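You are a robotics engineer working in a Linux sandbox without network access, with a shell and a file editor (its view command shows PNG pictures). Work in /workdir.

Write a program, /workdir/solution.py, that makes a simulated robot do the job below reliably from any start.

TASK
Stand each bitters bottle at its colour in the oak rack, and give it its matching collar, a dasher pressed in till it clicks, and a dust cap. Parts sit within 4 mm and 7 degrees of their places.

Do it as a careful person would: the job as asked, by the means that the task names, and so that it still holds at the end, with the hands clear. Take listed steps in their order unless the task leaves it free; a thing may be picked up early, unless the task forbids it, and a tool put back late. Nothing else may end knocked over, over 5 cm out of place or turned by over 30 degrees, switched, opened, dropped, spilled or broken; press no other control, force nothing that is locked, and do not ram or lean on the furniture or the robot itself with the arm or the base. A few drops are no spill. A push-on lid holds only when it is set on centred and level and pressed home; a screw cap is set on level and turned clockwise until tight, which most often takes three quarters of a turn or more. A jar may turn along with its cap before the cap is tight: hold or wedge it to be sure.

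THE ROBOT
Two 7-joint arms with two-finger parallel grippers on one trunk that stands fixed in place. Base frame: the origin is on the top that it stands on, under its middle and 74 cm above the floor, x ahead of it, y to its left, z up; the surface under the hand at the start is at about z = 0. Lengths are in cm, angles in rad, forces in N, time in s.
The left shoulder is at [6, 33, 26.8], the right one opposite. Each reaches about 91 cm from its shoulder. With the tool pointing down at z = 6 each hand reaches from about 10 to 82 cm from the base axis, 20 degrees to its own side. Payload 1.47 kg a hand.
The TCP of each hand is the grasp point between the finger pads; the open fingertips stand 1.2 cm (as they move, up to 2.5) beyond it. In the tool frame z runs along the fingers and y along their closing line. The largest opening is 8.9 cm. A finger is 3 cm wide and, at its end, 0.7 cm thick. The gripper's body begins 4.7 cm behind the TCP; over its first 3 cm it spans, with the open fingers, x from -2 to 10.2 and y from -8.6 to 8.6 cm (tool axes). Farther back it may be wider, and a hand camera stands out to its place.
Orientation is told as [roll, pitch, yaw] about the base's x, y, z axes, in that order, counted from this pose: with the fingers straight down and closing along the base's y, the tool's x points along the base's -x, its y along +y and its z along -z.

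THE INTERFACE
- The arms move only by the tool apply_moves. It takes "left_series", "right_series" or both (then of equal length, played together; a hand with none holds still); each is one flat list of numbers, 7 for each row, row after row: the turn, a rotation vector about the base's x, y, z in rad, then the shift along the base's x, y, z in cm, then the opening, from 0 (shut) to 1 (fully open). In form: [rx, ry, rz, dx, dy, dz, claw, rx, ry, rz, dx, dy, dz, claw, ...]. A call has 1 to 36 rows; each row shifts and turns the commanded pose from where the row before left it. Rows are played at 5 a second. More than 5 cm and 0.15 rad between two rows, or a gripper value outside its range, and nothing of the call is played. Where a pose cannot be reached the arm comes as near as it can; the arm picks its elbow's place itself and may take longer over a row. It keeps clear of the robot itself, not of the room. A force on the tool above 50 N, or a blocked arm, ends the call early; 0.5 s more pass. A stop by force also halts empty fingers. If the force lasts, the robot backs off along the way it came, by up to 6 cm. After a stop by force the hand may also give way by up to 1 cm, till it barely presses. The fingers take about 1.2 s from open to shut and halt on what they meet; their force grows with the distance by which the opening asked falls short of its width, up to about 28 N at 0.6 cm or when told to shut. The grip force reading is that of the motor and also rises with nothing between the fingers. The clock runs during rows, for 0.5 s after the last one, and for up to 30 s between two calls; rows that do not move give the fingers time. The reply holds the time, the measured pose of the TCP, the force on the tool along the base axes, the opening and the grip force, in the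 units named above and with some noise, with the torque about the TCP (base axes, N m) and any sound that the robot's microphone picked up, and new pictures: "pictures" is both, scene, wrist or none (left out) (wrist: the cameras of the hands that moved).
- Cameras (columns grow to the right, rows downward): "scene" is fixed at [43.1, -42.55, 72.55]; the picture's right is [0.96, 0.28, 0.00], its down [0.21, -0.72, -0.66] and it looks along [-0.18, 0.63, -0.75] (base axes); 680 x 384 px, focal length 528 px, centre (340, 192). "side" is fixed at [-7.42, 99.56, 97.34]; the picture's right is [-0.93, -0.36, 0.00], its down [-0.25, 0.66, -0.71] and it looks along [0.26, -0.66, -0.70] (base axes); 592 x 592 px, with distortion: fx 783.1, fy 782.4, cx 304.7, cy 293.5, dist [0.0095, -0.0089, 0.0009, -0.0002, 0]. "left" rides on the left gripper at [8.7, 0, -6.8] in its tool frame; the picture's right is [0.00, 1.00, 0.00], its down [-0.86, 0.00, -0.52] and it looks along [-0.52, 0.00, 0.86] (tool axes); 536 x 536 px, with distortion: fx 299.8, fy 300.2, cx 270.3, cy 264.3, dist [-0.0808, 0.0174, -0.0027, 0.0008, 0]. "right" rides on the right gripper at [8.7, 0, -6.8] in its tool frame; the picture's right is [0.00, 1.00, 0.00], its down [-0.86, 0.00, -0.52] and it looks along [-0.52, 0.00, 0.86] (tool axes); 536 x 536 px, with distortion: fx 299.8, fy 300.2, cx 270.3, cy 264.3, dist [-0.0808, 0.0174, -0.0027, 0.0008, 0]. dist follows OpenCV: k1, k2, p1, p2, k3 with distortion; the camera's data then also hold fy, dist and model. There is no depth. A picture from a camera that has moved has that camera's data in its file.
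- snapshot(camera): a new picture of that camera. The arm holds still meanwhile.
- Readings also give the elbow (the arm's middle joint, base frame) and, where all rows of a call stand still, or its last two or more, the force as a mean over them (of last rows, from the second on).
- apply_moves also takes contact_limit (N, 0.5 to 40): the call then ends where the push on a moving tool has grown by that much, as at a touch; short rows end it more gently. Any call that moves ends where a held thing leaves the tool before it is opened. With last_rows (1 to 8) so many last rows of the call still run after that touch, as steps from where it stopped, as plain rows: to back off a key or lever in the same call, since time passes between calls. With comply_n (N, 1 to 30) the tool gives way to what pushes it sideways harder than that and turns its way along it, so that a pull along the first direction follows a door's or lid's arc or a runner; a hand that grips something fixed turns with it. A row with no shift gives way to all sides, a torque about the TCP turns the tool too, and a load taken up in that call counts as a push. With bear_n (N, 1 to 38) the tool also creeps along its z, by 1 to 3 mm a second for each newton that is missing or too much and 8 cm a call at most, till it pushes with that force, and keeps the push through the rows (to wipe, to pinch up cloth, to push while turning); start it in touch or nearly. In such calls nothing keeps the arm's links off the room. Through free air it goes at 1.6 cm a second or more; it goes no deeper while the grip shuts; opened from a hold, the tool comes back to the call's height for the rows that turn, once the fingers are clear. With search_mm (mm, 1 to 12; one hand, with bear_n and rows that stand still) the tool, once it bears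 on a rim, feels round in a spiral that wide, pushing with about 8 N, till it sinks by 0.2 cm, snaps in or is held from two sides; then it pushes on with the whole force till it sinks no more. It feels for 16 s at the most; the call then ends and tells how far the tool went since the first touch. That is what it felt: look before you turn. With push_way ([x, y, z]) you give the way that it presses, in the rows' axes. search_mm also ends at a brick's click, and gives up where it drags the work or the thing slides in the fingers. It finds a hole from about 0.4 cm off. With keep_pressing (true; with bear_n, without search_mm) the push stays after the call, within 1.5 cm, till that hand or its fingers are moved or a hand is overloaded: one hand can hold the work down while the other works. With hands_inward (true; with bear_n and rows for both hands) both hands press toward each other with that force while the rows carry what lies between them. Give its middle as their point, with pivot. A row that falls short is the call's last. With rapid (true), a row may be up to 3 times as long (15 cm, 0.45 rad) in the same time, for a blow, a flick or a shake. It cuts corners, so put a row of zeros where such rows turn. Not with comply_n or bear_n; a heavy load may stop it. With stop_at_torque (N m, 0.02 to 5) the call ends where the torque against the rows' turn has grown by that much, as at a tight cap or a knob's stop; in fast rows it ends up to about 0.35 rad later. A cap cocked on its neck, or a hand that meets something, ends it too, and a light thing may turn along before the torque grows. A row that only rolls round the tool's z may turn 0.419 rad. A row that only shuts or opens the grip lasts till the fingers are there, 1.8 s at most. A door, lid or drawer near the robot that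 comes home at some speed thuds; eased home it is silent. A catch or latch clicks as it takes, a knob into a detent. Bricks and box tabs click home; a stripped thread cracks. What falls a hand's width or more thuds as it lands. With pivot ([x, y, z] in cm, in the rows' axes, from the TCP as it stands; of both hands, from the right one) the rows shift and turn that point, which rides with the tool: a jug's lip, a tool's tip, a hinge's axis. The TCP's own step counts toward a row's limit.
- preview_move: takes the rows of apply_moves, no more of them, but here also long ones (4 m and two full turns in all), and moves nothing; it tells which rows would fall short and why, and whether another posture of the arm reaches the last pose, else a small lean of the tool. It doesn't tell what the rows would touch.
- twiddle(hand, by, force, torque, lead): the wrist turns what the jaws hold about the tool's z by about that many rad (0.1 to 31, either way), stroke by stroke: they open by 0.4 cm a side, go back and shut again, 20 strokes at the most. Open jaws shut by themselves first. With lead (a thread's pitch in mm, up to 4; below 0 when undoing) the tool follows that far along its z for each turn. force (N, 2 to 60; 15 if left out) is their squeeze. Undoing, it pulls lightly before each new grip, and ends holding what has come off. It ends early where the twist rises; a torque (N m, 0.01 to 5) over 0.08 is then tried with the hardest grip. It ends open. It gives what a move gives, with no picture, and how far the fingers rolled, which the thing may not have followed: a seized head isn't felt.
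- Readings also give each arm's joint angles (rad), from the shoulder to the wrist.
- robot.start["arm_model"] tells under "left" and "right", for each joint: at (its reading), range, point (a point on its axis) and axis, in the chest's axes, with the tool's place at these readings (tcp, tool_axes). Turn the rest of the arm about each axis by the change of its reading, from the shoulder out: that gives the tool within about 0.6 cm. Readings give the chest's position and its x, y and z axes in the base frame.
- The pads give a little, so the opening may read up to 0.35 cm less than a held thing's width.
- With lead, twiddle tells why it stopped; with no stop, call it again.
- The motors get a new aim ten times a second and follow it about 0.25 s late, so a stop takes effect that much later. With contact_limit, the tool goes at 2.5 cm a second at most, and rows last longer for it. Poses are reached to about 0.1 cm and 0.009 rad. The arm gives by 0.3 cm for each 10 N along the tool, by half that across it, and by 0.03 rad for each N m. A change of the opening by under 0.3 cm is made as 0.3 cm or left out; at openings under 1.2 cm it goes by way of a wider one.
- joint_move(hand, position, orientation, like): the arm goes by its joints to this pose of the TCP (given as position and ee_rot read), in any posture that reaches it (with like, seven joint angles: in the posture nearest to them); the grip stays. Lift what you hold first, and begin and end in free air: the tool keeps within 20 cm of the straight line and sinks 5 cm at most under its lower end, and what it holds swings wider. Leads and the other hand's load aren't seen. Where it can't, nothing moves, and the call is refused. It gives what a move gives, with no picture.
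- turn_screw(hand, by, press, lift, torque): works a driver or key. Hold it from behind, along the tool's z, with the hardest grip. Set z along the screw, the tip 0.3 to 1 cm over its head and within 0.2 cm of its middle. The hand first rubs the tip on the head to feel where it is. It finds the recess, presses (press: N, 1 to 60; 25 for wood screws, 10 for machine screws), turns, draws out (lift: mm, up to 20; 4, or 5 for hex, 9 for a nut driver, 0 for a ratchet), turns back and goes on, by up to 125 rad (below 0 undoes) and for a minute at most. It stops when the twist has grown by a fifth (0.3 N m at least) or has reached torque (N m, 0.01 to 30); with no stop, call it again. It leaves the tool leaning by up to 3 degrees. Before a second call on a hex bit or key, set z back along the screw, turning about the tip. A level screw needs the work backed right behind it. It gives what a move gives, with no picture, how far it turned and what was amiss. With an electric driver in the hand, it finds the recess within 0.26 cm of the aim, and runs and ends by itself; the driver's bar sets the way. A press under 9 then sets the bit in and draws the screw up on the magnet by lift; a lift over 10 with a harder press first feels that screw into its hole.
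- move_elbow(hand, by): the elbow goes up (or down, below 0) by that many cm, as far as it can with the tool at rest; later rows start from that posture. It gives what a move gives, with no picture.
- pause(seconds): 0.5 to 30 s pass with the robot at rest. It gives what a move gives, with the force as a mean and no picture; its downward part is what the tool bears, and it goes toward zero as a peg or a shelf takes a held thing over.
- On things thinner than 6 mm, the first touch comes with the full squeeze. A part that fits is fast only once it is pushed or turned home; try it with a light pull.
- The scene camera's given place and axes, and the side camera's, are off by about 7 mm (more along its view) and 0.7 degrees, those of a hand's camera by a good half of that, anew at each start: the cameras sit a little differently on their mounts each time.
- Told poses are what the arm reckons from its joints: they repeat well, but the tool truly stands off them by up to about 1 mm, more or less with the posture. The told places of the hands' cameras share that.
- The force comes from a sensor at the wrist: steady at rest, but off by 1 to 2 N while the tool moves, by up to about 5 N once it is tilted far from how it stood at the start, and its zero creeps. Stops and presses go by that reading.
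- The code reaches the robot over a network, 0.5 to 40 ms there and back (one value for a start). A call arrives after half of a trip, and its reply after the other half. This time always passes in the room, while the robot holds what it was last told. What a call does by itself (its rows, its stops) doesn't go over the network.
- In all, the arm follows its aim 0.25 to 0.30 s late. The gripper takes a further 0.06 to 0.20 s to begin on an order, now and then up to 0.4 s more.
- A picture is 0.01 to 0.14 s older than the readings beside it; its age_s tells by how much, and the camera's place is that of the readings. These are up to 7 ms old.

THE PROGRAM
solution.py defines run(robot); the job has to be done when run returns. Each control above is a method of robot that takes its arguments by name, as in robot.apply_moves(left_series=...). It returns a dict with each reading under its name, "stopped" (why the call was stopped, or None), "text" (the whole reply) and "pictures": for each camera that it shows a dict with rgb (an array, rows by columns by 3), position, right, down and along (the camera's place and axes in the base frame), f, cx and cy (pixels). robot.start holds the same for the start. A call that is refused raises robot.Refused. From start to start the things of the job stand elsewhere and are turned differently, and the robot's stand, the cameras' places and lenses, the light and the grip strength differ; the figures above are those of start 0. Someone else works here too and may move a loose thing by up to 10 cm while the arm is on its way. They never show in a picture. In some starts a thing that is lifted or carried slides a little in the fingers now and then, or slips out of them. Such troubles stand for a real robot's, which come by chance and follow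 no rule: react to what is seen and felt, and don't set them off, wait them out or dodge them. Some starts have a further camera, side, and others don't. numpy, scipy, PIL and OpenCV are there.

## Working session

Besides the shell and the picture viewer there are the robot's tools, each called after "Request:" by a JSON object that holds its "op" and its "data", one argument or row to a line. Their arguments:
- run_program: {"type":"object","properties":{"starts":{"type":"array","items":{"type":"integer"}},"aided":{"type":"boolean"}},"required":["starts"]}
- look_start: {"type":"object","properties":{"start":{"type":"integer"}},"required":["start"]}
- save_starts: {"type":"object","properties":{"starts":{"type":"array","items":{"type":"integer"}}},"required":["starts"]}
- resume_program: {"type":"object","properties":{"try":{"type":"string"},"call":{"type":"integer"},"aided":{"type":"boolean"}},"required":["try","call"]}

Start 0 reads:
t: 0.0
left_position: [44.55, 46.14, 29.79]
left_ee_rot: [0.002, 0.0, 0.002]
left_force: [0.0, 0.0, 0.0]
left_ft_torque: [0.0, 0.0, 0.0]
left_grip_width: 8.89
left_grip_force: 0.0
left_joint angles: [-1.011, -0.3, 0.599, 2.091, 0.173, 1.306, 2.663]
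left_elbow: [6.09, 27.6, 56.1]
right_position: [46.26, 0.87, 35.56]
right_ee_rot: [0.0, 0.0, 0.002]
right_force: [0.0, 0.0, 0.0]
right_ft_torque: [0.0, 0.0, 0.0]
right_grip_width: 8.89
right_grip_force: 0.0
right_joint angles: [0.538, 0.178, 0.183, 1.461, -0.033, 1.504, -2.421]
right_elbow: [14.29, -26.91, 54.71]
chest position: [0.0, 0.01, 26.8]
chest axes: [[1.0, 0.0004, 0.0], [-0.0004, 1.0, 0.0], [0.0, 0.0, 1.0]]
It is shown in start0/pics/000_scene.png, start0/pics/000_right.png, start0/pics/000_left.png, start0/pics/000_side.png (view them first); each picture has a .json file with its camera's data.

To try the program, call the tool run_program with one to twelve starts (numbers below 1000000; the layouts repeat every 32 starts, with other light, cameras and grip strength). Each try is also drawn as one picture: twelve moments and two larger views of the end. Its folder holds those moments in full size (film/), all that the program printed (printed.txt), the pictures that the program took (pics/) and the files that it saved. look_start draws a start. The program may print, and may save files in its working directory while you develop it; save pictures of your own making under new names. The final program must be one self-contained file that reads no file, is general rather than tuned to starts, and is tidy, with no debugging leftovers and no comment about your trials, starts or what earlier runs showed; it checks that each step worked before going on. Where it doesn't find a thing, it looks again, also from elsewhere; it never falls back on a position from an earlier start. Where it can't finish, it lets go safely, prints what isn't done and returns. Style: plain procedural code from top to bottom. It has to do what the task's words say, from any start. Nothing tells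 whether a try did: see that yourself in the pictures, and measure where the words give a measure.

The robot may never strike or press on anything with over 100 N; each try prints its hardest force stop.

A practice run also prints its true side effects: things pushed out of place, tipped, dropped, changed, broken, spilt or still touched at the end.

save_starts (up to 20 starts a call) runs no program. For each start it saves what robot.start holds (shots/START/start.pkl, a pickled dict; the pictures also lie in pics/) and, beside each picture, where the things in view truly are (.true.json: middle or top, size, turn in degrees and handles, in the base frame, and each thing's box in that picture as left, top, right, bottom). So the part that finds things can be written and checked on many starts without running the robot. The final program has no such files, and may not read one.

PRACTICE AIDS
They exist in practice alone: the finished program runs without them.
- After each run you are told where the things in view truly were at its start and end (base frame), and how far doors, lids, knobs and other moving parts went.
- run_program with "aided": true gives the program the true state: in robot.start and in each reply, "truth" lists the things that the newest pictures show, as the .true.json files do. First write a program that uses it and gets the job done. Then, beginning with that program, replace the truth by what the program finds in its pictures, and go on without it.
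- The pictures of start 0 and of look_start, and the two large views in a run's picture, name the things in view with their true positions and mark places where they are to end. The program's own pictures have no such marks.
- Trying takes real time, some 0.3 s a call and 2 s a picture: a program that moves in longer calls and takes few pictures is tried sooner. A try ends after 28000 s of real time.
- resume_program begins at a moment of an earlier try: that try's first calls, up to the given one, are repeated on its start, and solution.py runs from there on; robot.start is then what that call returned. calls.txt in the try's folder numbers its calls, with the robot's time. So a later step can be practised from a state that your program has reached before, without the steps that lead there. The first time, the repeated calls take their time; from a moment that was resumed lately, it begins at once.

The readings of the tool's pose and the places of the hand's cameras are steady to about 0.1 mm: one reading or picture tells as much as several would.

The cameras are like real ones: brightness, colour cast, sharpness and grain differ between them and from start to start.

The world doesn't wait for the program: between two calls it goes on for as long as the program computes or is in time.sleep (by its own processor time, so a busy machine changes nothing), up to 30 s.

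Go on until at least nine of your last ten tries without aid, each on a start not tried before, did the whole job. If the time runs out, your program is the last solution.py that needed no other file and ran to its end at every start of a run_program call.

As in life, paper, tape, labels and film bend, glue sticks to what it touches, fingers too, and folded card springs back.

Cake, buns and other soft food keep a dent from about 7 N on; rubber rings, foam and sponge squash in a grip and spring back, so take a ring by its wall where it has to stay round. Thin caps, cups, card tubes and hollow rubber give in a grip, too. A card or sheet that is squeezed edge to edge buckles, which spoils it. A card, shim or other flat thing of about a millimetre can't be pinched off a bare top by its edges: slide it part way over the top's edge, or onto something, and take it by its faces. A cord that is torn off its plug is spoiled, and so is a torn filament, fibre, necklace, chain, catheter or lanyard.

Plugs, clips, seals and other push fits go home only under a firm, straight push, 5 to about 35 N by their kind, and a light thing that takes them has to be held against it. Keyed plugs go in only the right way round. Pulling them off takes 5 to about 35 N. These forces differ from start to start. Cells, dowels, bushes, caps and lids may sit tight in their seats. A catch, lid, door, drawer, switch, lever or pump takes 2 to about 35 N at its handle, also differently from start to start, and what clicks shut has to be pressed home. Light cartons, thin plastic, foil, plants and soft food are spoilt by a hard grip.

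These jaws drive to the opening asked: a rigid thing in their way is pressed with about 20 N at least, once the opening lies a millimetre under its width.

```bash
cd /workdir && ls -laR . | head -50 && cat start0/pics/*.json; nproc; free -g; python3 -c "import cv2, scipy, numpy; print(cv2.__version__, scipy.__version__, numpy.__version__)"; pip list 2>/dev/null
```

```text
.:
total 16
drwxr-xr-x  4 agent agent 4096 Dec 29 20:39 .
drwxr-xr-x 22 root  root  4096 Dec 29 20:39 ..
drwxr-xr-x  2 agent agent 4096 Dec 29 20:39 pics
drwxr-xr-x  3 agent agent 4096 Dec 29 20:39 start0

./pics:
total 8
drwxr-xr-x 2 agent agent 4096 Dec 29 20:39 .
drwxr-xr-x 4 agent agent 4096 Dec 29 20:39 ..

./start0:
total 12
drwxr-xr-x 3 agent agent 4096 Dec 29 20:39 .
drwxr-xr-x 4 agent agent 4096 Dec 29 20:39 ..
drwxr-xr-x 2 agent agent 4096 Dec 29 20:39 pics

./start0/pics:
total 1540
drwxr-xr-x 2 agent agent   4096 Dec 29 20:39 .
drwxr-xr-x 3 agent agent   4096 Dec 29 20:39 ..
-rw-r--r-- 1 agent agent    271 Jan  1  1970 000_left.json
-rw-r--r-- 1 agent agent 318214 Jan  1  1970 000_left.png
-rw-r--r-- 1 agent agent    268 Jan  1  1970 000_right.json
-rw-r--r-- 1 agent agent 360593 Jan  1  1970 000_right.png
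-rw-r--r-- 1 agent agent    194 Jan  1  1970 000_scene.json
-rw-r--r-- 1 agent agent 385732 Jan  1  1970 000_scene.png
-rw-r--r-- 1 agent agent    274 Jan  1  1970 000_side.json
-rw-r--r-- 1 agent agent 475369 Jan  1  1970 000_side.png
{"position": [35.89, 46.19, 36.52], "right": [-0.0012, 1.0, 0.0013], "down": [0.8563, 0.0003, 0.5164], "along": [0.5164, 0.0017, -0.8563], "f": 299.8, "cx": 270.3, "cy": 264.3, "fy": 300.2, "dist": [-0.0808, 0.0174, -0.0027, 0.0008, 0], "model": "radial", "age_s": 0.043}{"position": [37.58, 0.67, 42.43], "right": [-0.0016, 1.0, 0.0004], "down": [0.856, 0.0011, 0.5169], "along": [0.5169, 0.0012, -0.856], "f": 299.8, "cx": 270.3, "cy": 264.3, "fy": 300.2, "dist": [-0.0808, 0.0174, -0.0027, 0.0008, 0], "model": "radial", "age_s": 0.044}{"position": [43.1, -42.55, 72.55], "right": [0.9612, 0.2759, 0.0], "down": [0.2078, -0.7239, -0.6579], "along": [-0.1815, 0.6323, -0.7531], "f": 527.5, "cx": 340.0, "cy": 192.0, "age_s": 0.112}{"position": [-7.42, 99.56, 97.34], "right": [-0.9325, -0.3612, 0.0], "down": [-0.2546, 0.6573, -0.7094], "along": [0.2562, -0.6615, -0.7048], "f": 783.1, "cx": 304.7, "cy": 293.5, "fy": 782.4, "dist": [0.0095, -0.0089, 0.0009, -0.0002, 0], "model": "radial", "age_s": 0.07}2
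               total        used        free      shared  buff/cache   available
Mem:               3           0           3           0           0           3
Swap:              0           0           0
4.12.0 1.16.1 2.3.5
```

View /workdir/start0/pics/000_scene.png

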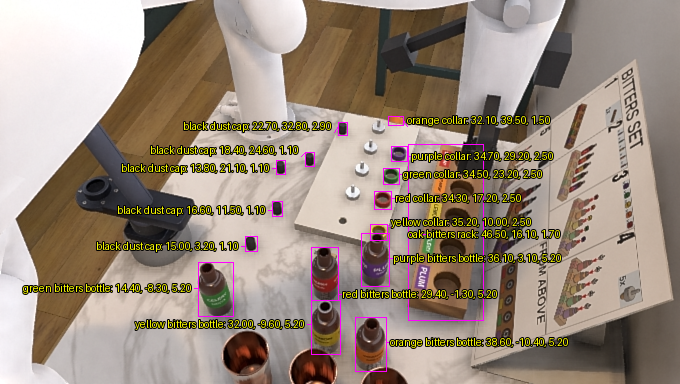

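View /workdir/start0/pics/000_right.png

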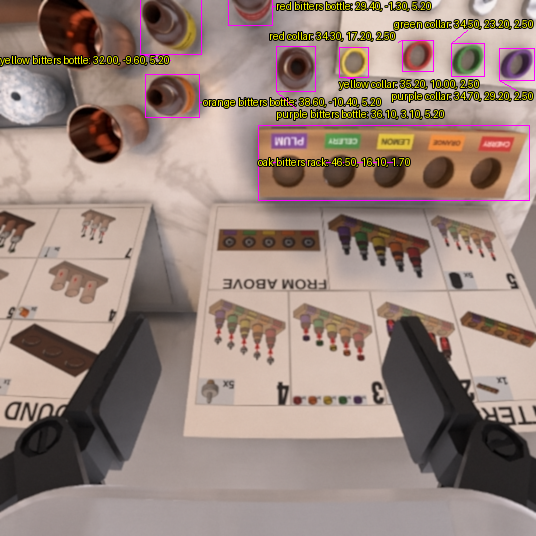

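View /workdir/start0/pics/000_left.png

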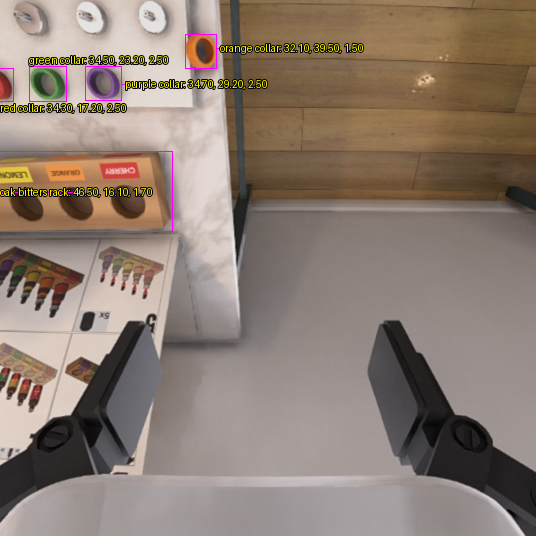

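View /workdir/start0/pics/000_side.png

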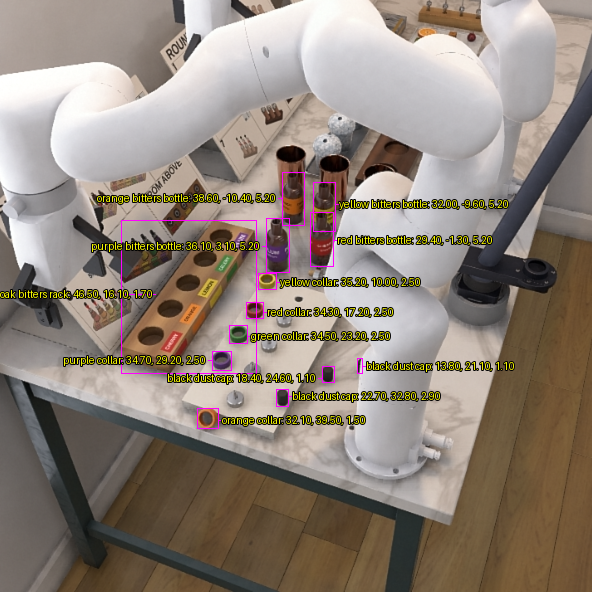

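Request:
{"op": "save_starts", "data": {
  "starts": [0,1,2,3,4,5,6,7,8,9,10,11,12,13,14,15]
}}

```text
shots/0: start.pkl, pics/000_scene.true.json, pics/000_right.true.json, pics/000_left.true.json, pics/000_side.true.json
shots/1: start.pkl, pics/000_scene.true.json, pics/000_right.true.json, pics/000_left.true.json, pics/000_side.true.json
shots/2: start.pkl, pics/000_scene.true.json, pics/000_right.true.json, pics/000_left.true.json, pics/000_side.true.json
shots/3: start.pkl, pics/000_scene.true.json, pics/000_right.true.json, pics/000_left.true.json, pics/000_side.true.json
shots/4: start.pkl, pics/000_scene.true.json, pics/000_right.true.json, pics/000_left.true.json, pics/000_side.true.json
shots/5: start.pkl, pics/000_scene.true.json, pics/000_right.true.json, pics/000_left.true.json, pics/000_side.true.json
shots/6: start.pkl, pics/000_scene.true.json, pics/000_right.true.json, pics/000_left.true.json, pics/000_side.true.json
shots/7: start.pkl, pics/000_scene.true.json, pics/000_right.true.json, pics/000_left.true.json, pics/000_side.true.json
shots/8: start.pkl, pics/000_scene.true.json, pics/000_right.true.json, pics/000_left.true.json, pics/000_side.true.json
shots/9: start.pkl, pics/000_scene.true.json, pics/000_right.true.json, pics/000_left.true.json, pics/000_side.true.json
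shots/10: start.pkl, pics/000_scene.true.json, pics/000_right.true.json, pics/000_left.true.json, pics/000_side.true.json
shots/11: start.pkl, pics/000_scene.true.json, pics/000_right.true.json, pics/000_left.true.json, pics/000_side.true.json
shots/12: start.pkl, pics/000_scene.true.json, pics/000_right.true.json, pics/000_left.true.json, pics/000_side.true.json
shots/13: start.pkl, pics/000_scene.true.json, pics/000_right.true.json, pics/000_left.true.json, pics/000_side.true.json
shots/14: start.pkl, pics/000_scene.true.json, pics/000_right.true.json, pics/000_left.true.json, pics/000_side.true.json
shots/15: start.pkl, pics/000_scene.true.json, pics/000_right.true.json, pics/000_left.true.json, pics/000_side.true.json
```

```bash
cd /workdir && ls -R shots/0 && for c in scene right left side; do echo == $c; cat shots/0/pics/000_$c.true.json; echo; done; python3 -c "
import pickle
s=pickle.load(open('shots/0/start.pkl','rb'))
for k,v in s.items():
    if k=='pictures':
        for c,p in v.items(): print(c,{a:(b if a!='rgb' else b.shape) for a,b in p.items()})
    else: print(k,':',v)
"
```

```text
shots/0:
pics
start.pkl

shots/0/pics:
000_left.json
000_left.png
000_left.true.json
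000_right.json
000_right.png
000_right.true.json
000_scene.json
000_scene.png
000_scene.true.json
000_side.json
000_side.png
000_side.true.json
== scene
{"time_s": 0.0, "things": [{"name": "oak bitters rack", "centre": [46.5, 16.1, 1.7], "size": [34.0, 8.5, 3.4], "yaw": -89.0, "tilt": 0, "foot_top_z": [0.0, 3.4], "box": [408, 144, 483, 320]}, {"name": "red bitters bottle", "centre": [29.4, -1.3, 5.2], "size": [4.0, 4.0, 10.4], "yaw": 105.0, "tilt": 0, "foot_top_z": [0.0, 10.4], "box": [311, 247, 338, 300]}, {"name": "red collar", "centre": [34.3, 17.2, 2.5], "size": [2.9, 2.9, 1.3], "yaw": -92.0, "tilt": 0, "foot_top_z": [1.8, 3.1], "box": [374, 191, 391, 209]}, {"name": "black dust cap", "centre": [22.7, 32.8, 2.9], "size": [1.7, 1.7, 2.2], "yaw": -162.0, "tilt": 0, "foot_top_z": [1.8, 4.0], "box": [338, 122, 347, 135]}, {"name": "orange bitters bottle", "centre": [38.6, -10.4, 5.2], "size": [4.0, 4.0, 10.4], "yaw": -89.0, "tilt": 0, "foot_top_z": [0.0, 10.4], "box": [355, 317, 386, 371]}, {"name": "orange collar", "centre": [32.1, 39.5, 1.5], "size": [2.9, 2.9, 1.3], "yaw": 72.0, "tilt": 48, "foot_top_z": [-0.2, 3.2], "box": [388, 116, 403, 125]}, {"name": "black dust cap", "centre": [18.4, 24.6, 1.1], "size": [1.7, 1.7, 2.2], "yaw": -90.0, "tilt": 0, "foot_top_z": [0.0, 2.2], "box": [305, 152, 314, 166]}, {"name": "yellow bitters bottle", "centre": [32.0, -9.6, 5.2], "size": [4.0, 4.0, 10.4], "yaw": -121.0, "tilt": 0, "foot_top_z": [0.0, 10.4], "box": [311, 300, 340, 354]}, {"name": "yellow collar", "centre": [35.2, 10.0, 2.5], "size": [2.9, 2.9, 1.3], "yaw": 24.0, "tilt": 0, "foot_top_z": [1.8, 3.1], "box": [370, 224, 387, 240]}, {"name": "black dust cap", "centre": [13.8, 21.1, 1.1], "size": [1.7, 1.7, 2.2], "yaw": -6.0, "tilt": 0, "foot_top_z": [0.0, 2.2], "box": [276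, 160, 285, 174]}, {"name": "green bitters bottle", "centre": [14.4, -8.3, 5.2], "size": [4.0, 4.0, 10.4], "yaw": -79.0, "tilt": 0, "foot_top_z": [0.0, 10.4], "box": [198, 262, 233, 316]}, {"name": "green collar", "centre": [34.5, 23.2, 2.5], "size": [2.9, 2.9, 1.3], "yaw": -92.0, "tilt": 0, "foot_top_z": [1.8, 3.1], "box": [383, 168, 399, 184]}, {"name": "black dust cap", "centre": [16.6, 11.5, 1.1], "size": [1.7, 1.7, 2.2], "yaw": 30.0, "tilt": 0, "foot_top_z": [0.0, 2.2], "box": [272, 201, 282, 216]}, {"name": "purple bitters bottle", "centre": [36.1, 3.1, 5.2], "size": [4.0, 4.0, 10.4], "yaw": -69.0, "tilt": 0, "foot_top_z": [0.0, 10.4], "box": [361, 233, 389, 286]}, {"name": "purple collar", "centre": [34.7, 29.2, 2.5], "size": [2.9, 2.9, 1.3], "yaw": -92.0, "tilt": 0, "foot_top_z": [1.8, 3.1], "box": [391, 146, 407, 161]}, {"name": "black dust cap", "centre": [15.0, 3.2, 1.1], "size": [1.7, 1.7, 2.2], "yaw": 13.0, "tilt": 0, "foot_top_z": [0.0, 2.2], "box": [245, 236, 257, 251]}]}
== right
{"time_s": 0.0, "things": [{"name": "oak bitters rack", "centre": [46.5, 16.1, 1.7], "size": [34.0, 8.5, 3.4], "yaw": -89.0, "tilt": 0, "foot_top_z": [0.0, 3.4], "box": [258, 125, 529, 200]}, {"name": "red bitters bottle", "centre": [29.4, -1.3, 5.2], "size": [4.0, 4.0, 10.4], "yaw": 105.0, "tilt": 0, "foot_top_z": [0.0, 10.4], "box": [228, -24, 272, 25]}, {"name": "red collar", "centre": [34.3, 17.2, 2.5], "size": [2.9, 2.9, 1.3], "yaw": -92.0, "tilt": 0, "foot_top_z": [1.8, 3.1], "box": [402, 40, 433, 71]}, {"name": "black dust cap", "centre": [22.7, 32.8, 2.9], "size": [1.7, 1.7, 2.2], "yaw": -162.0, "tilt": 0, "foot_top_z": [1.8, 4.0]}, {"name": "orange bitters bottle", "centre": [38.6, -10.4, 5.2], "size": [4.0, 4.0, 10.4], "yaw": -89.0, "tilt": 0, "foot_top_z": [0.0, 10.4],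 "box": [145, 74, 199, 117]}, {"name": "orange collar", "centre": [32.1, 39.5, 1.5], "size": [2.9, 2.9, 1.3], "yaw": 72.0, "tilt": 48, "foot_top_z": [-0.2, 3.2]}, {"name": "black dust cap", "centre": [18.4, 24.6, 1.1], "size": [1.7, 1.7, 2.2], "yaw": -90.0, "tilt": 0, "foot_top_z": [0.0, 2.2]}, {"name": "yellow bitters bottle", "centre": [32.0, -9.6, 5.2], "size": [4.0, 4.0, 10.4], "yaw": -121.0, "tilt": 0, "foot_top_z": [0.0, 10.4], "box": [140, -4, 201, 54]}, {"name": "yellow collar", "centre": [35.2, 10.0, 2.5], "size": [2.9, 2.9, 1.3], "yaw": 24.0, "tilt": 0, "foot_top_z": [1.8, 3.1], "box": [339, 47, 368, 77]}, {"name": "black dust cap", "centre": [13.8, 21.1, 1.1], "size": [1.7, 1.7, 2.2], "yaw": -6.0, "tilt": 0, "foot_top_z": [0.0, 2.2]}, {"name": "green bitters bottle", "centre": [14.4, -8.3, 5.2], "size": [4.0, 4.0, 10.4], "yaw": -79.0, "tilt": 0, "foot_top_z": [0.0, 10.4]}, {"name": "green collar", "centre": [34.5, 23.2, 2.5], "size": [2.9, 2.9, 1.3], "yaw": -92.0, "tilt": 0, "foot_top_z": [1.8, 3.1], "box": [451, 43, 484, 76]}, {"name": "black dust cap", "centre": [16.6, 11.5, 1.1], "size": [1.7, 1.7, 2.2], "yaw": 30.0, "tilt": 0, "foot_top_z": [0.0, 2.2]}, {"name": "purple bitters bottle", "centre": [36.1, 3.1, 5.2], "size": [4.0, 4.0, 10.4], "yaw": -69.0, "tilt": 0, "foot_top_z": [0.0, 10.4], "box": [276, 46, 315, 91]}, {"name": "purple collar", "centre": [34.7, 29.2, 2.5], "size": [2.9, 2.9, 1.3], "yaw": -92.0, "tilt": 0, "foot_top_z": [1.8, 3.1], "box": [499, 48, 534, 80]}, {"name": "black dust cap", "centre": [15.0, 3.2, 1.1], "size": [1.7, 1.7, 2.2], "yaw": 13.0, "tilt": 0, "foot_top_z": [0.0, 2.2]}]}
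== left
{"time_s": 0.0, "things": [{"name": "oak bitters rack", "centre": [46.5, 16.1, 1.7], "size": [34.0, 8.5, 3.4], "yaw": -89.0, "tilt": 0, "foot_top_z": [0.0, 3.4], "box": [-15, 151, 172, 231]}, {"name": "red bitters bottle", "centre": [29.4, -1.3, 5.2], "size": [4.0, 4.0, 10.4], "yaw": 105.0, "tilt": 0, "foot_top_z": [0.0, 10.4]}, {"name": "red collar", "centre": [34.3, 17.2, 2.5], "size": [2.9, 2.9, 1.3], "yaw": -92.0, "tilt": 0, "foot_top_z": [1.8, 3.1], "box": [-11, 68, 13, 101]}, {"name": "black dust cap", "centre": [22.7, 32.8, 2.9], "size": [1.7, 1.7, 2.2], "yaw": -162.0, "tilt": 0, "foot_top_z": [1.8, 4.0]}, {"name": "orange bitters bottle", "centre": [38.6, -10.4, 5.2], "size": [4.0, 4.0, 10.4], "yaw": -89.0, "tilt": 0, "foot_top_z": [0.0, 10.4]}, {"name": "orange collar", "centre": [32.1, 39.5, 1.5], "size": [2.9, 2.9, 1.3], "yaw": 72.0, "tilt": 48, "foot_top_z": [-0.2, 3.2], "box": [185, 34, 216, 68]}, {"name": "black dust cap", "centre": [18.4, 24.6, 1.1], "size": [1.7, 1.7, 2.2], "yaw": -90.0, "tilt": 0, "foot_top_z": [0.0, 2.2]}, {"name": "yellow bitters bottle", "centre": [32.0, -9.6, 5.2], "size": [4.0, 4.0, 10.4], "yaw": -121.0, "tilt": 0, "foot_top_z": [0.0, 10.4]}, {"name": "yellow collar", "centre": [35.2, 10.0, 2.5], "size": [2.9, 2.9, 1.3], "yaw": 24.0, "tilt": 0, "foot_top_z": [1.8, 3.1]}, {"name": "black dust cap", "centre": [13.8, 21.1, 1.1], "size": [1.7, 1.7, 2.2], "yaw": -6.0, "tilt": 0, "foot_top_z": [0.0, 2.2]}, {"name": "green bitters bottle", "centre": [14.4, -8.3, 5.2], "size": [4.0, 4.0, 10.4], "yaw": -79.0, "tilt": 0, "foot_top_z": [0.0, 10.4]}, {"name": "green collar", "centre": [34.5, 23.2, 2.5], "size": [2.9, 2.9, 1.3], "yaw": -92.0, "tilt": 0, "foot_top_z": [1.8, 3.1], "box": [29, 66, 66, 101]}, {"name": "black dust cap", "centre":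 [16.6, 11.5, 1.1], "size": [1.7, 1.7, 2.2], "yaw": 30.0, "tilt": 0, "foot_top_z": [0.0, 2.2]}, {"name": "purple bitters bottle", "centre": [36.1, 3.1, 5.2], "size": [4.0, 4.0, 10.4], "yaw": -69.0, "tilt": 0, "foot_top_z": [0.0, 10.4]}, {"name": "purple collar", "centre": [34.7, 29.2, 2.5], "size": [2.9, 2.9, 1.3], "yaw": -92.0, "tilt": 0, "foot_top_z": [1.8, 3.1], "box": [85, 66, 121, 100]}, {"name": "black dust cap", "centre": [15.0, 3.2, 1.1], "size": [1.7, 1.7, 2.2], "yaw": 13.0, "tilt": 0, "foot_top_z": [0.0, 2.2]}]}
== side
{"time_s": 0.0, "things": [{"name": "oak bitters rack", "centre": [46.5, 16.1, 1.7], "size": [34.0, 8.5, 3.4], "yaw": -89.0, "tilt": 0, "foot_top_z": [0.0, 3.4], "box": [121, 220, 256, 373]}, {"name": "red bitters bottle", "centre": [29.4, -1.3, 5.2], "size": [4.0, 4.0, 10.4], "yaw": 105.0, "tilt": 0, "foot_top_z": [0.0, 10.4], "box": [310, 212, 333, 266]}, {"name": "red collar", "centre": [34.3, 17.2, 2.5], "size": [2.9, 2.9, 1.3], "yaw": -92.0, "tilt": 0, "foot_top_z": [1.8, 3.1], "box": [246, 302, 263, 318]}, {"name": "black dust cap", "centre": [22.7, 32.8, 2.9], "size": [1.7, 1.7, 2.2], "yaw": -162.0, "tilt": 0, "foot_top_z": [1.8, 4.0], "box": [276, 389, 288, 406]}, {"name": "orange bitters bottle", "centre": [38.6, -10.4, 5.2], "size": [4.0, 4.0, 10.4], "yaw": -89.0, "tilt": 0, "foot_top_z": [0.0, 10.4], "box": [282, 172, 304, 225]}, {"name": "orange collar", "centre": [32.1, 39.5, 1.5], "size": [2.9, 2.9, 1.3], "yaw": 72.0, "tilt": 48, "foot_top_z": [-0.2, 3.2], "box": [197, 408, 218, 428]}, {"name": "black dust cap", "centre": [18.4, 24.6, 1.1], "size": [1.7, 1.7, 2.2], "yaw": -90.0, "tilt": 0, "foot_top_z": [0.0, 2.2], "box": [322, 366, 334, 382]}, {"name": "yellow bitters bottle", "centre": [32.0, -9.6, 5.2], "size": [4.0, 4.0, 10.4],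 "yaw": -121.0, "tilt": 0, "foot_top_z": [0.0, 10.4], "box": [313, 182, 335, 231]}, {"name": "yellow collar", "centre": [35.2, 10.0, 2.5], "size": [2.9, 2.9, 1.3], "yaw": 24.0, "tilt": 0, "foot_top_z": [1.8, 3.1], "box": [258, 273, 276, 289]}, {"name": "black dust cap", "centre": [13.8, 21.1, 1.1], "size": [1.7, 1.7, 2.2], "yaw": -6.0, "tilt": 0, "foot_top_z": [0.0, 2.2], "box": [357, 358, 362, 373]}, {"name": "green bitters bottle", "centre": [14.4, -8.3, 5.2], "size": [4.0, 4.0, 10.4], "yaw": -79.0, "tilt": 0, "foot_top_z": [0.0, 10.4]}, {"name": "green collar", "centre": [34.5, 23.2, 2.5], "size": [2.9, 2.9, 1.3], "yaw": -92.0, "tilt": 0, "foot_top_z": [1.8, 3.1], "box": [229, 325, 247, 343]}, {"name": "black dust cap", "centre": [16.6, 11.5, 1.1], "size": [1.7, 1.7, 2.2], "yaw": 30.0, "tilt": 0, "foot_top_z": [0.0, 2.2]}, {"name": "purple bitters bottle", "centre": [36.1, 3.1, 5.2], "size": [4.0, 4.0, 10.4], "yaw": -69.0, "tilt": 0, "foot_top_z": [0.0, 10.4], "box": [266, 218, 289, 272]}, {"name": "purple collar", "centre": [34.7, 29.2, 2.5], "size": [2.9, 2.9, 1.3], "yaw": -92.0, "tilt": 0, "foot_top_z": [1.8, 3.1], "box": [212, 351, 231, 370]}, {"name": "black dust cap", "centre": [15.0, 3.2, 1.1], "size": [1.7, 1.7, 2.2], "yaw": 13.0, "tilt": 0, "foot_top_z": [0.0, 2.2]}]}
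stopped : None
text : t: 0.0
left_position: [44.55, 46.14, 29.79]
left_ee_rot: [0.002, 0.0, 0.002]
left_force: [0.0, 0.0, 0.0]
left_ft_torque: [0.0, 0.0, 0.0]
left_grip_width: 8.89
left_grip_force: 0.0
left_joint angles: [-1.011, -0.3, 0.599, 2.091, 0.173, 1.306, 2.663]
left_elbow: [6.09, 27.6, 56.1]
right_position: [46.26, 0.87, 35.56]
right_ee_rot: [0.0, 0.0, 0.002]
right_force: [0.0, 0.0, 0.0]
right_ft_torque: [0.0, 0.0, 0.0]
right_grip_width: 8.89
right_grip_force: 0.0
right_joint angles: [0.538, 0.178, 0.183, 1.461, -0.033, 1.504, -2.421]
right_elbow: [14.29, -26.91, 54.71]
chest position: [0.0, 0.01, 26.8]
chest axes: [[1.0, 0.0004, 0.0], [-0.0004, 1.0, 0.0], [0.0, 0.0, 1.0]]
t : 0.0
left_position : [44.55, 46.14, 29.79]
left_ee_rot : [0.002, 0.0, 0.002]
left_force : [0.0, 0.0, 0.0]
left_ft_torque : [0.0, 0.0, 0.0]
left_grip_width : 8.89
left_grip_force : 0.0
left_joint angles : [-1.011, -0.3, 0.599, 2.091, 0.173, 1.306, 2.663]
left_elbow : [6.09, 27.6, 56.1]
right_position : [46.26, 0.87, 35.56]
right_ee_rot : [0.0, 0.0, 0.002]
right_force : [0.0, 0.0, 0.0]
right_ft_torque : [0.0, 0.0, 0.0]
right_grip_width : 8.89
right_grip_force : 0.0
right_joint angles : [0.538, 0.178, 0.183, 1.461, -0.033, 1.504, -2.421]
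right_elbow : [14.29, -26.91, 54.71]
chest position : [0.0, 0.01, 26.8]
chest axes : [[1.0, 0.0004, 0.0], [-0.0004, 1.0, 0.0], [0.0, 0.0, 1.0]]
scene {'position': array([ 43.1 , -42.55,  72.55]), 'right': array([0.9612, 0.2759, 0.    ]), 'down': array([ 0.2078, -0.7239, -0.6579]), 'along': array([-0.1815,  0.6323, -0.7531]), 'f': 527.5, 'cx': 340.0, 'cy': 192.0, 'age_s': 0.112, 'rgb': (384, 680, 3)}
right {'position': array([37.58,  0.67, 42.43]), 'right': array([-1.6e-03,  1.0e+00,  4.0e-04]), 'down': array([0.856 , 0.0011, 0.5169]), 'along': array([ 0.5169,  0.0012, -0.856 ]), 'f': 299.8, 'cx': 270.3, 'cy': 264.3, 'fy': 300.2, 'dist': array([-0.0808,  0.0174, -0.0027,  0.0008,  0.    ]), 'model': 'radial', 'age_s': 0.044, 'rgb': (536, 536, 3)}
left {'position': array([35.89, 46.19, 36.52]), 'right': array([-0.0012,  1.    ,  0.0013]), 'down': array([8.563e-01, 3.000e-04, 5.164e-01]), 'along': array([ 0.5164,  0.0017, -0.8563]), 'f': 299.8, 'cx': 270.3, 'cy': 264.3, 'fy': 300.2, 'dist': array([-0.0808,  0.0174, -0.0027,  0.0008,  0.    ]), 'model': 'radial', 'age_s': 0.043, 'rgb': (536, 536, 3)}
side {'position': array([-7.42, 99.56, 97.34]), 'right': array([-0.9325, -0.3612,  0.    ]), 'down': array([-0.2546,  0.6573, -0.7094]), 'along': array([ 0.2562, -0.6615, -0.7048]), 'f': 783.1, 'cx': 304.7, 'cy': 293.5, 'fy': 782.4, 'dist': array([ 0.0095, -0.0089,  0.0009, -0.0002,  0.    ]), 'model': 'radial', 'age_s': 0.07, 'rgb': (592, 592, 3)}
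arm_model : {'left': {'at': [-1.01055, -0.30055, 0.59778, 2.09056, 0.17191, 1.30533, 2.6632], 'range': [[-3.05433, 3.05433], [-2.02458, 2.05949], [-3.05433, 3.05433], [-0.05236, 3.15905], [-3.05433, 3.05433], [-1.65806, 3.10669], [-3.05433, 3.05433]], 'point': [[6.0, 33.0, 0.0], [6.0, 33.0, 0.0], [1.39, 25.65, 27.99], [6.1, 27.59, 29.28], [37.81, 42.58, 27.67], [37.81, 42.58, 27.67], [44.55, 46.1, 17.97]], 'axis': [[0.0, 0.0, -1.0], [-0.8471, 0.5314, 0.0], [0.1573, 0.2507, -0.9552], [-0.4144, 0.8947, 0.1666], [-0.8561, -0.4454, 0.2621], [-0.4612, 0.8873, 0.0015], [0.0004, -0.0015, 1.0]], 'slides': [False, False, False, False, False, False, False], 'tcp': [44.55, 46.13, 2.99], 'tool_axes': [[-1.0, -0.0009, 0.0004], [-0.0009, 1.0, 0.0015], [-0.0004, 0.0015, -1.0]]}, 'right': {'at': [0.53843, 0.17837, 0.18378, 1.46049, -0.03229, 1.50535, -2.42112], 'range': [[-3.05433, 3.05433], [-2.02458, 2.05949], [-3.05433, 3.05433], [-0.05236, 3.15905], [-3.05433, 3.05433], [-1.65806, 3.10669], [-3.05433, 3.05433]], 'point': [[6.0, -33.0, 0.0], [6.0, -33.0, 0.0], [10.46, -30.33, 28.84], [14.33, -26.91, 27.92], [40.54, -4.19, 33.42], [40.54, -4.19, 33.42], [46.24, 0.84, 23.73]], 'axis': [[0.0, 0.0, 1.0], [-0.5128, 0.8585, 0.0], [0.1523, 0.091, 0.9841], [-0.6586, 0.7518, 0.0324], [0.7492, 0.6591, -0.0651], [-0.6605, 0.7508, 0.0002], [0.0002, 0.0004, -1.0]], 'slides': [False, False, False, False, False, False, False], 'tcp': [46.25, 0.84, 8.75], 'tool_axes': [[-1.0, -0.0011, -0.0002], [-0.0011, 1.0, 0.0004], [0.0002, 0.0004, -1.0]]}}
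```

Request:
{"op": "save_starts", "data": {
  "starts": [16,17,18,19,20,21,22,23,24,25,26,27,28,29,30,31]
}}

```text
shots/16: start.pkl, pics/000_scene.true.json, pics/000_right.true.json, pics/000_left.true.json, pics/000_side.true.json
shots/17: start.pkl, pics/000_scene.true.json, pics/000_right.true.json, pics/000_left.true.json, pics/000_side.true.json
shots/18: start.pkl, pics/000_scene.true.json, pics/000_right.true.json, pics/000_left.true.json, pics/000_side.true.json
shots/19: start.pkl, pics/000_scene.true.json, pics/000_right.true.json, pics/000_left.true.json, pics/000_side.true.json
shots/20: start.pkl, pics/000_scene.true.json, pics/000_right.true.json, pics/000_left.true.json, pics/000_side.true.json
shots/21: start.pkl, pics/000_scene.true.json, pics/000_right.true.json, pics/000_left.true.json, pics/000_side.true.json
shots/22: start.pkl, pics/000_scene.true.json, pics/000_right.true.json, pics/000_left.true.json, pics/000_side.true.json
shots/23: start.pkl, pics/000_scene.true.json, pics/000_right.true.json, pics/000_left.true.json, pics/000_side.true.json
shots/24: start.pkl, pics/000_scene.true.json, pics/000_right.true.json, pics/000_left.true.json, pics/000_side.true.json
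shots/25: start.pkl, pics/000_scene.true.json, pics/000_right.true.json, pics/000_left.true.json, pics/000_side.true.json
shots/26: start.pkl, pics/000_scene.true.json, pics/000_right.true.json, pics/000_left.true.json, pics/000_side.true.json
shots/27: start.pkl, pics/000_scene.true.json, pics/000_right.true.json, pics/000_left.true.json, pics/000_side.true.json
shots/28: start.pkl, pics/000_scene.true.json, pics/000_right.true.json, pics/000_left.true.json, pics/000_side.true.json
shots/29: start.pkl, pics/000_scene.true.json, pics/000_right.true.json, pics/000_left.true.json, pics/000_side.true.json
shots/30: start.pkl, pics/000_scene.true.json, pics/000_right.true.json, pics/000_left.true.json, pics/000_side.true.json
shots/31: start.pkl, pics/000_scene.true.json, pics/000_right.true.json, pics/000_left.true.json, pics/000_side.true.json
```

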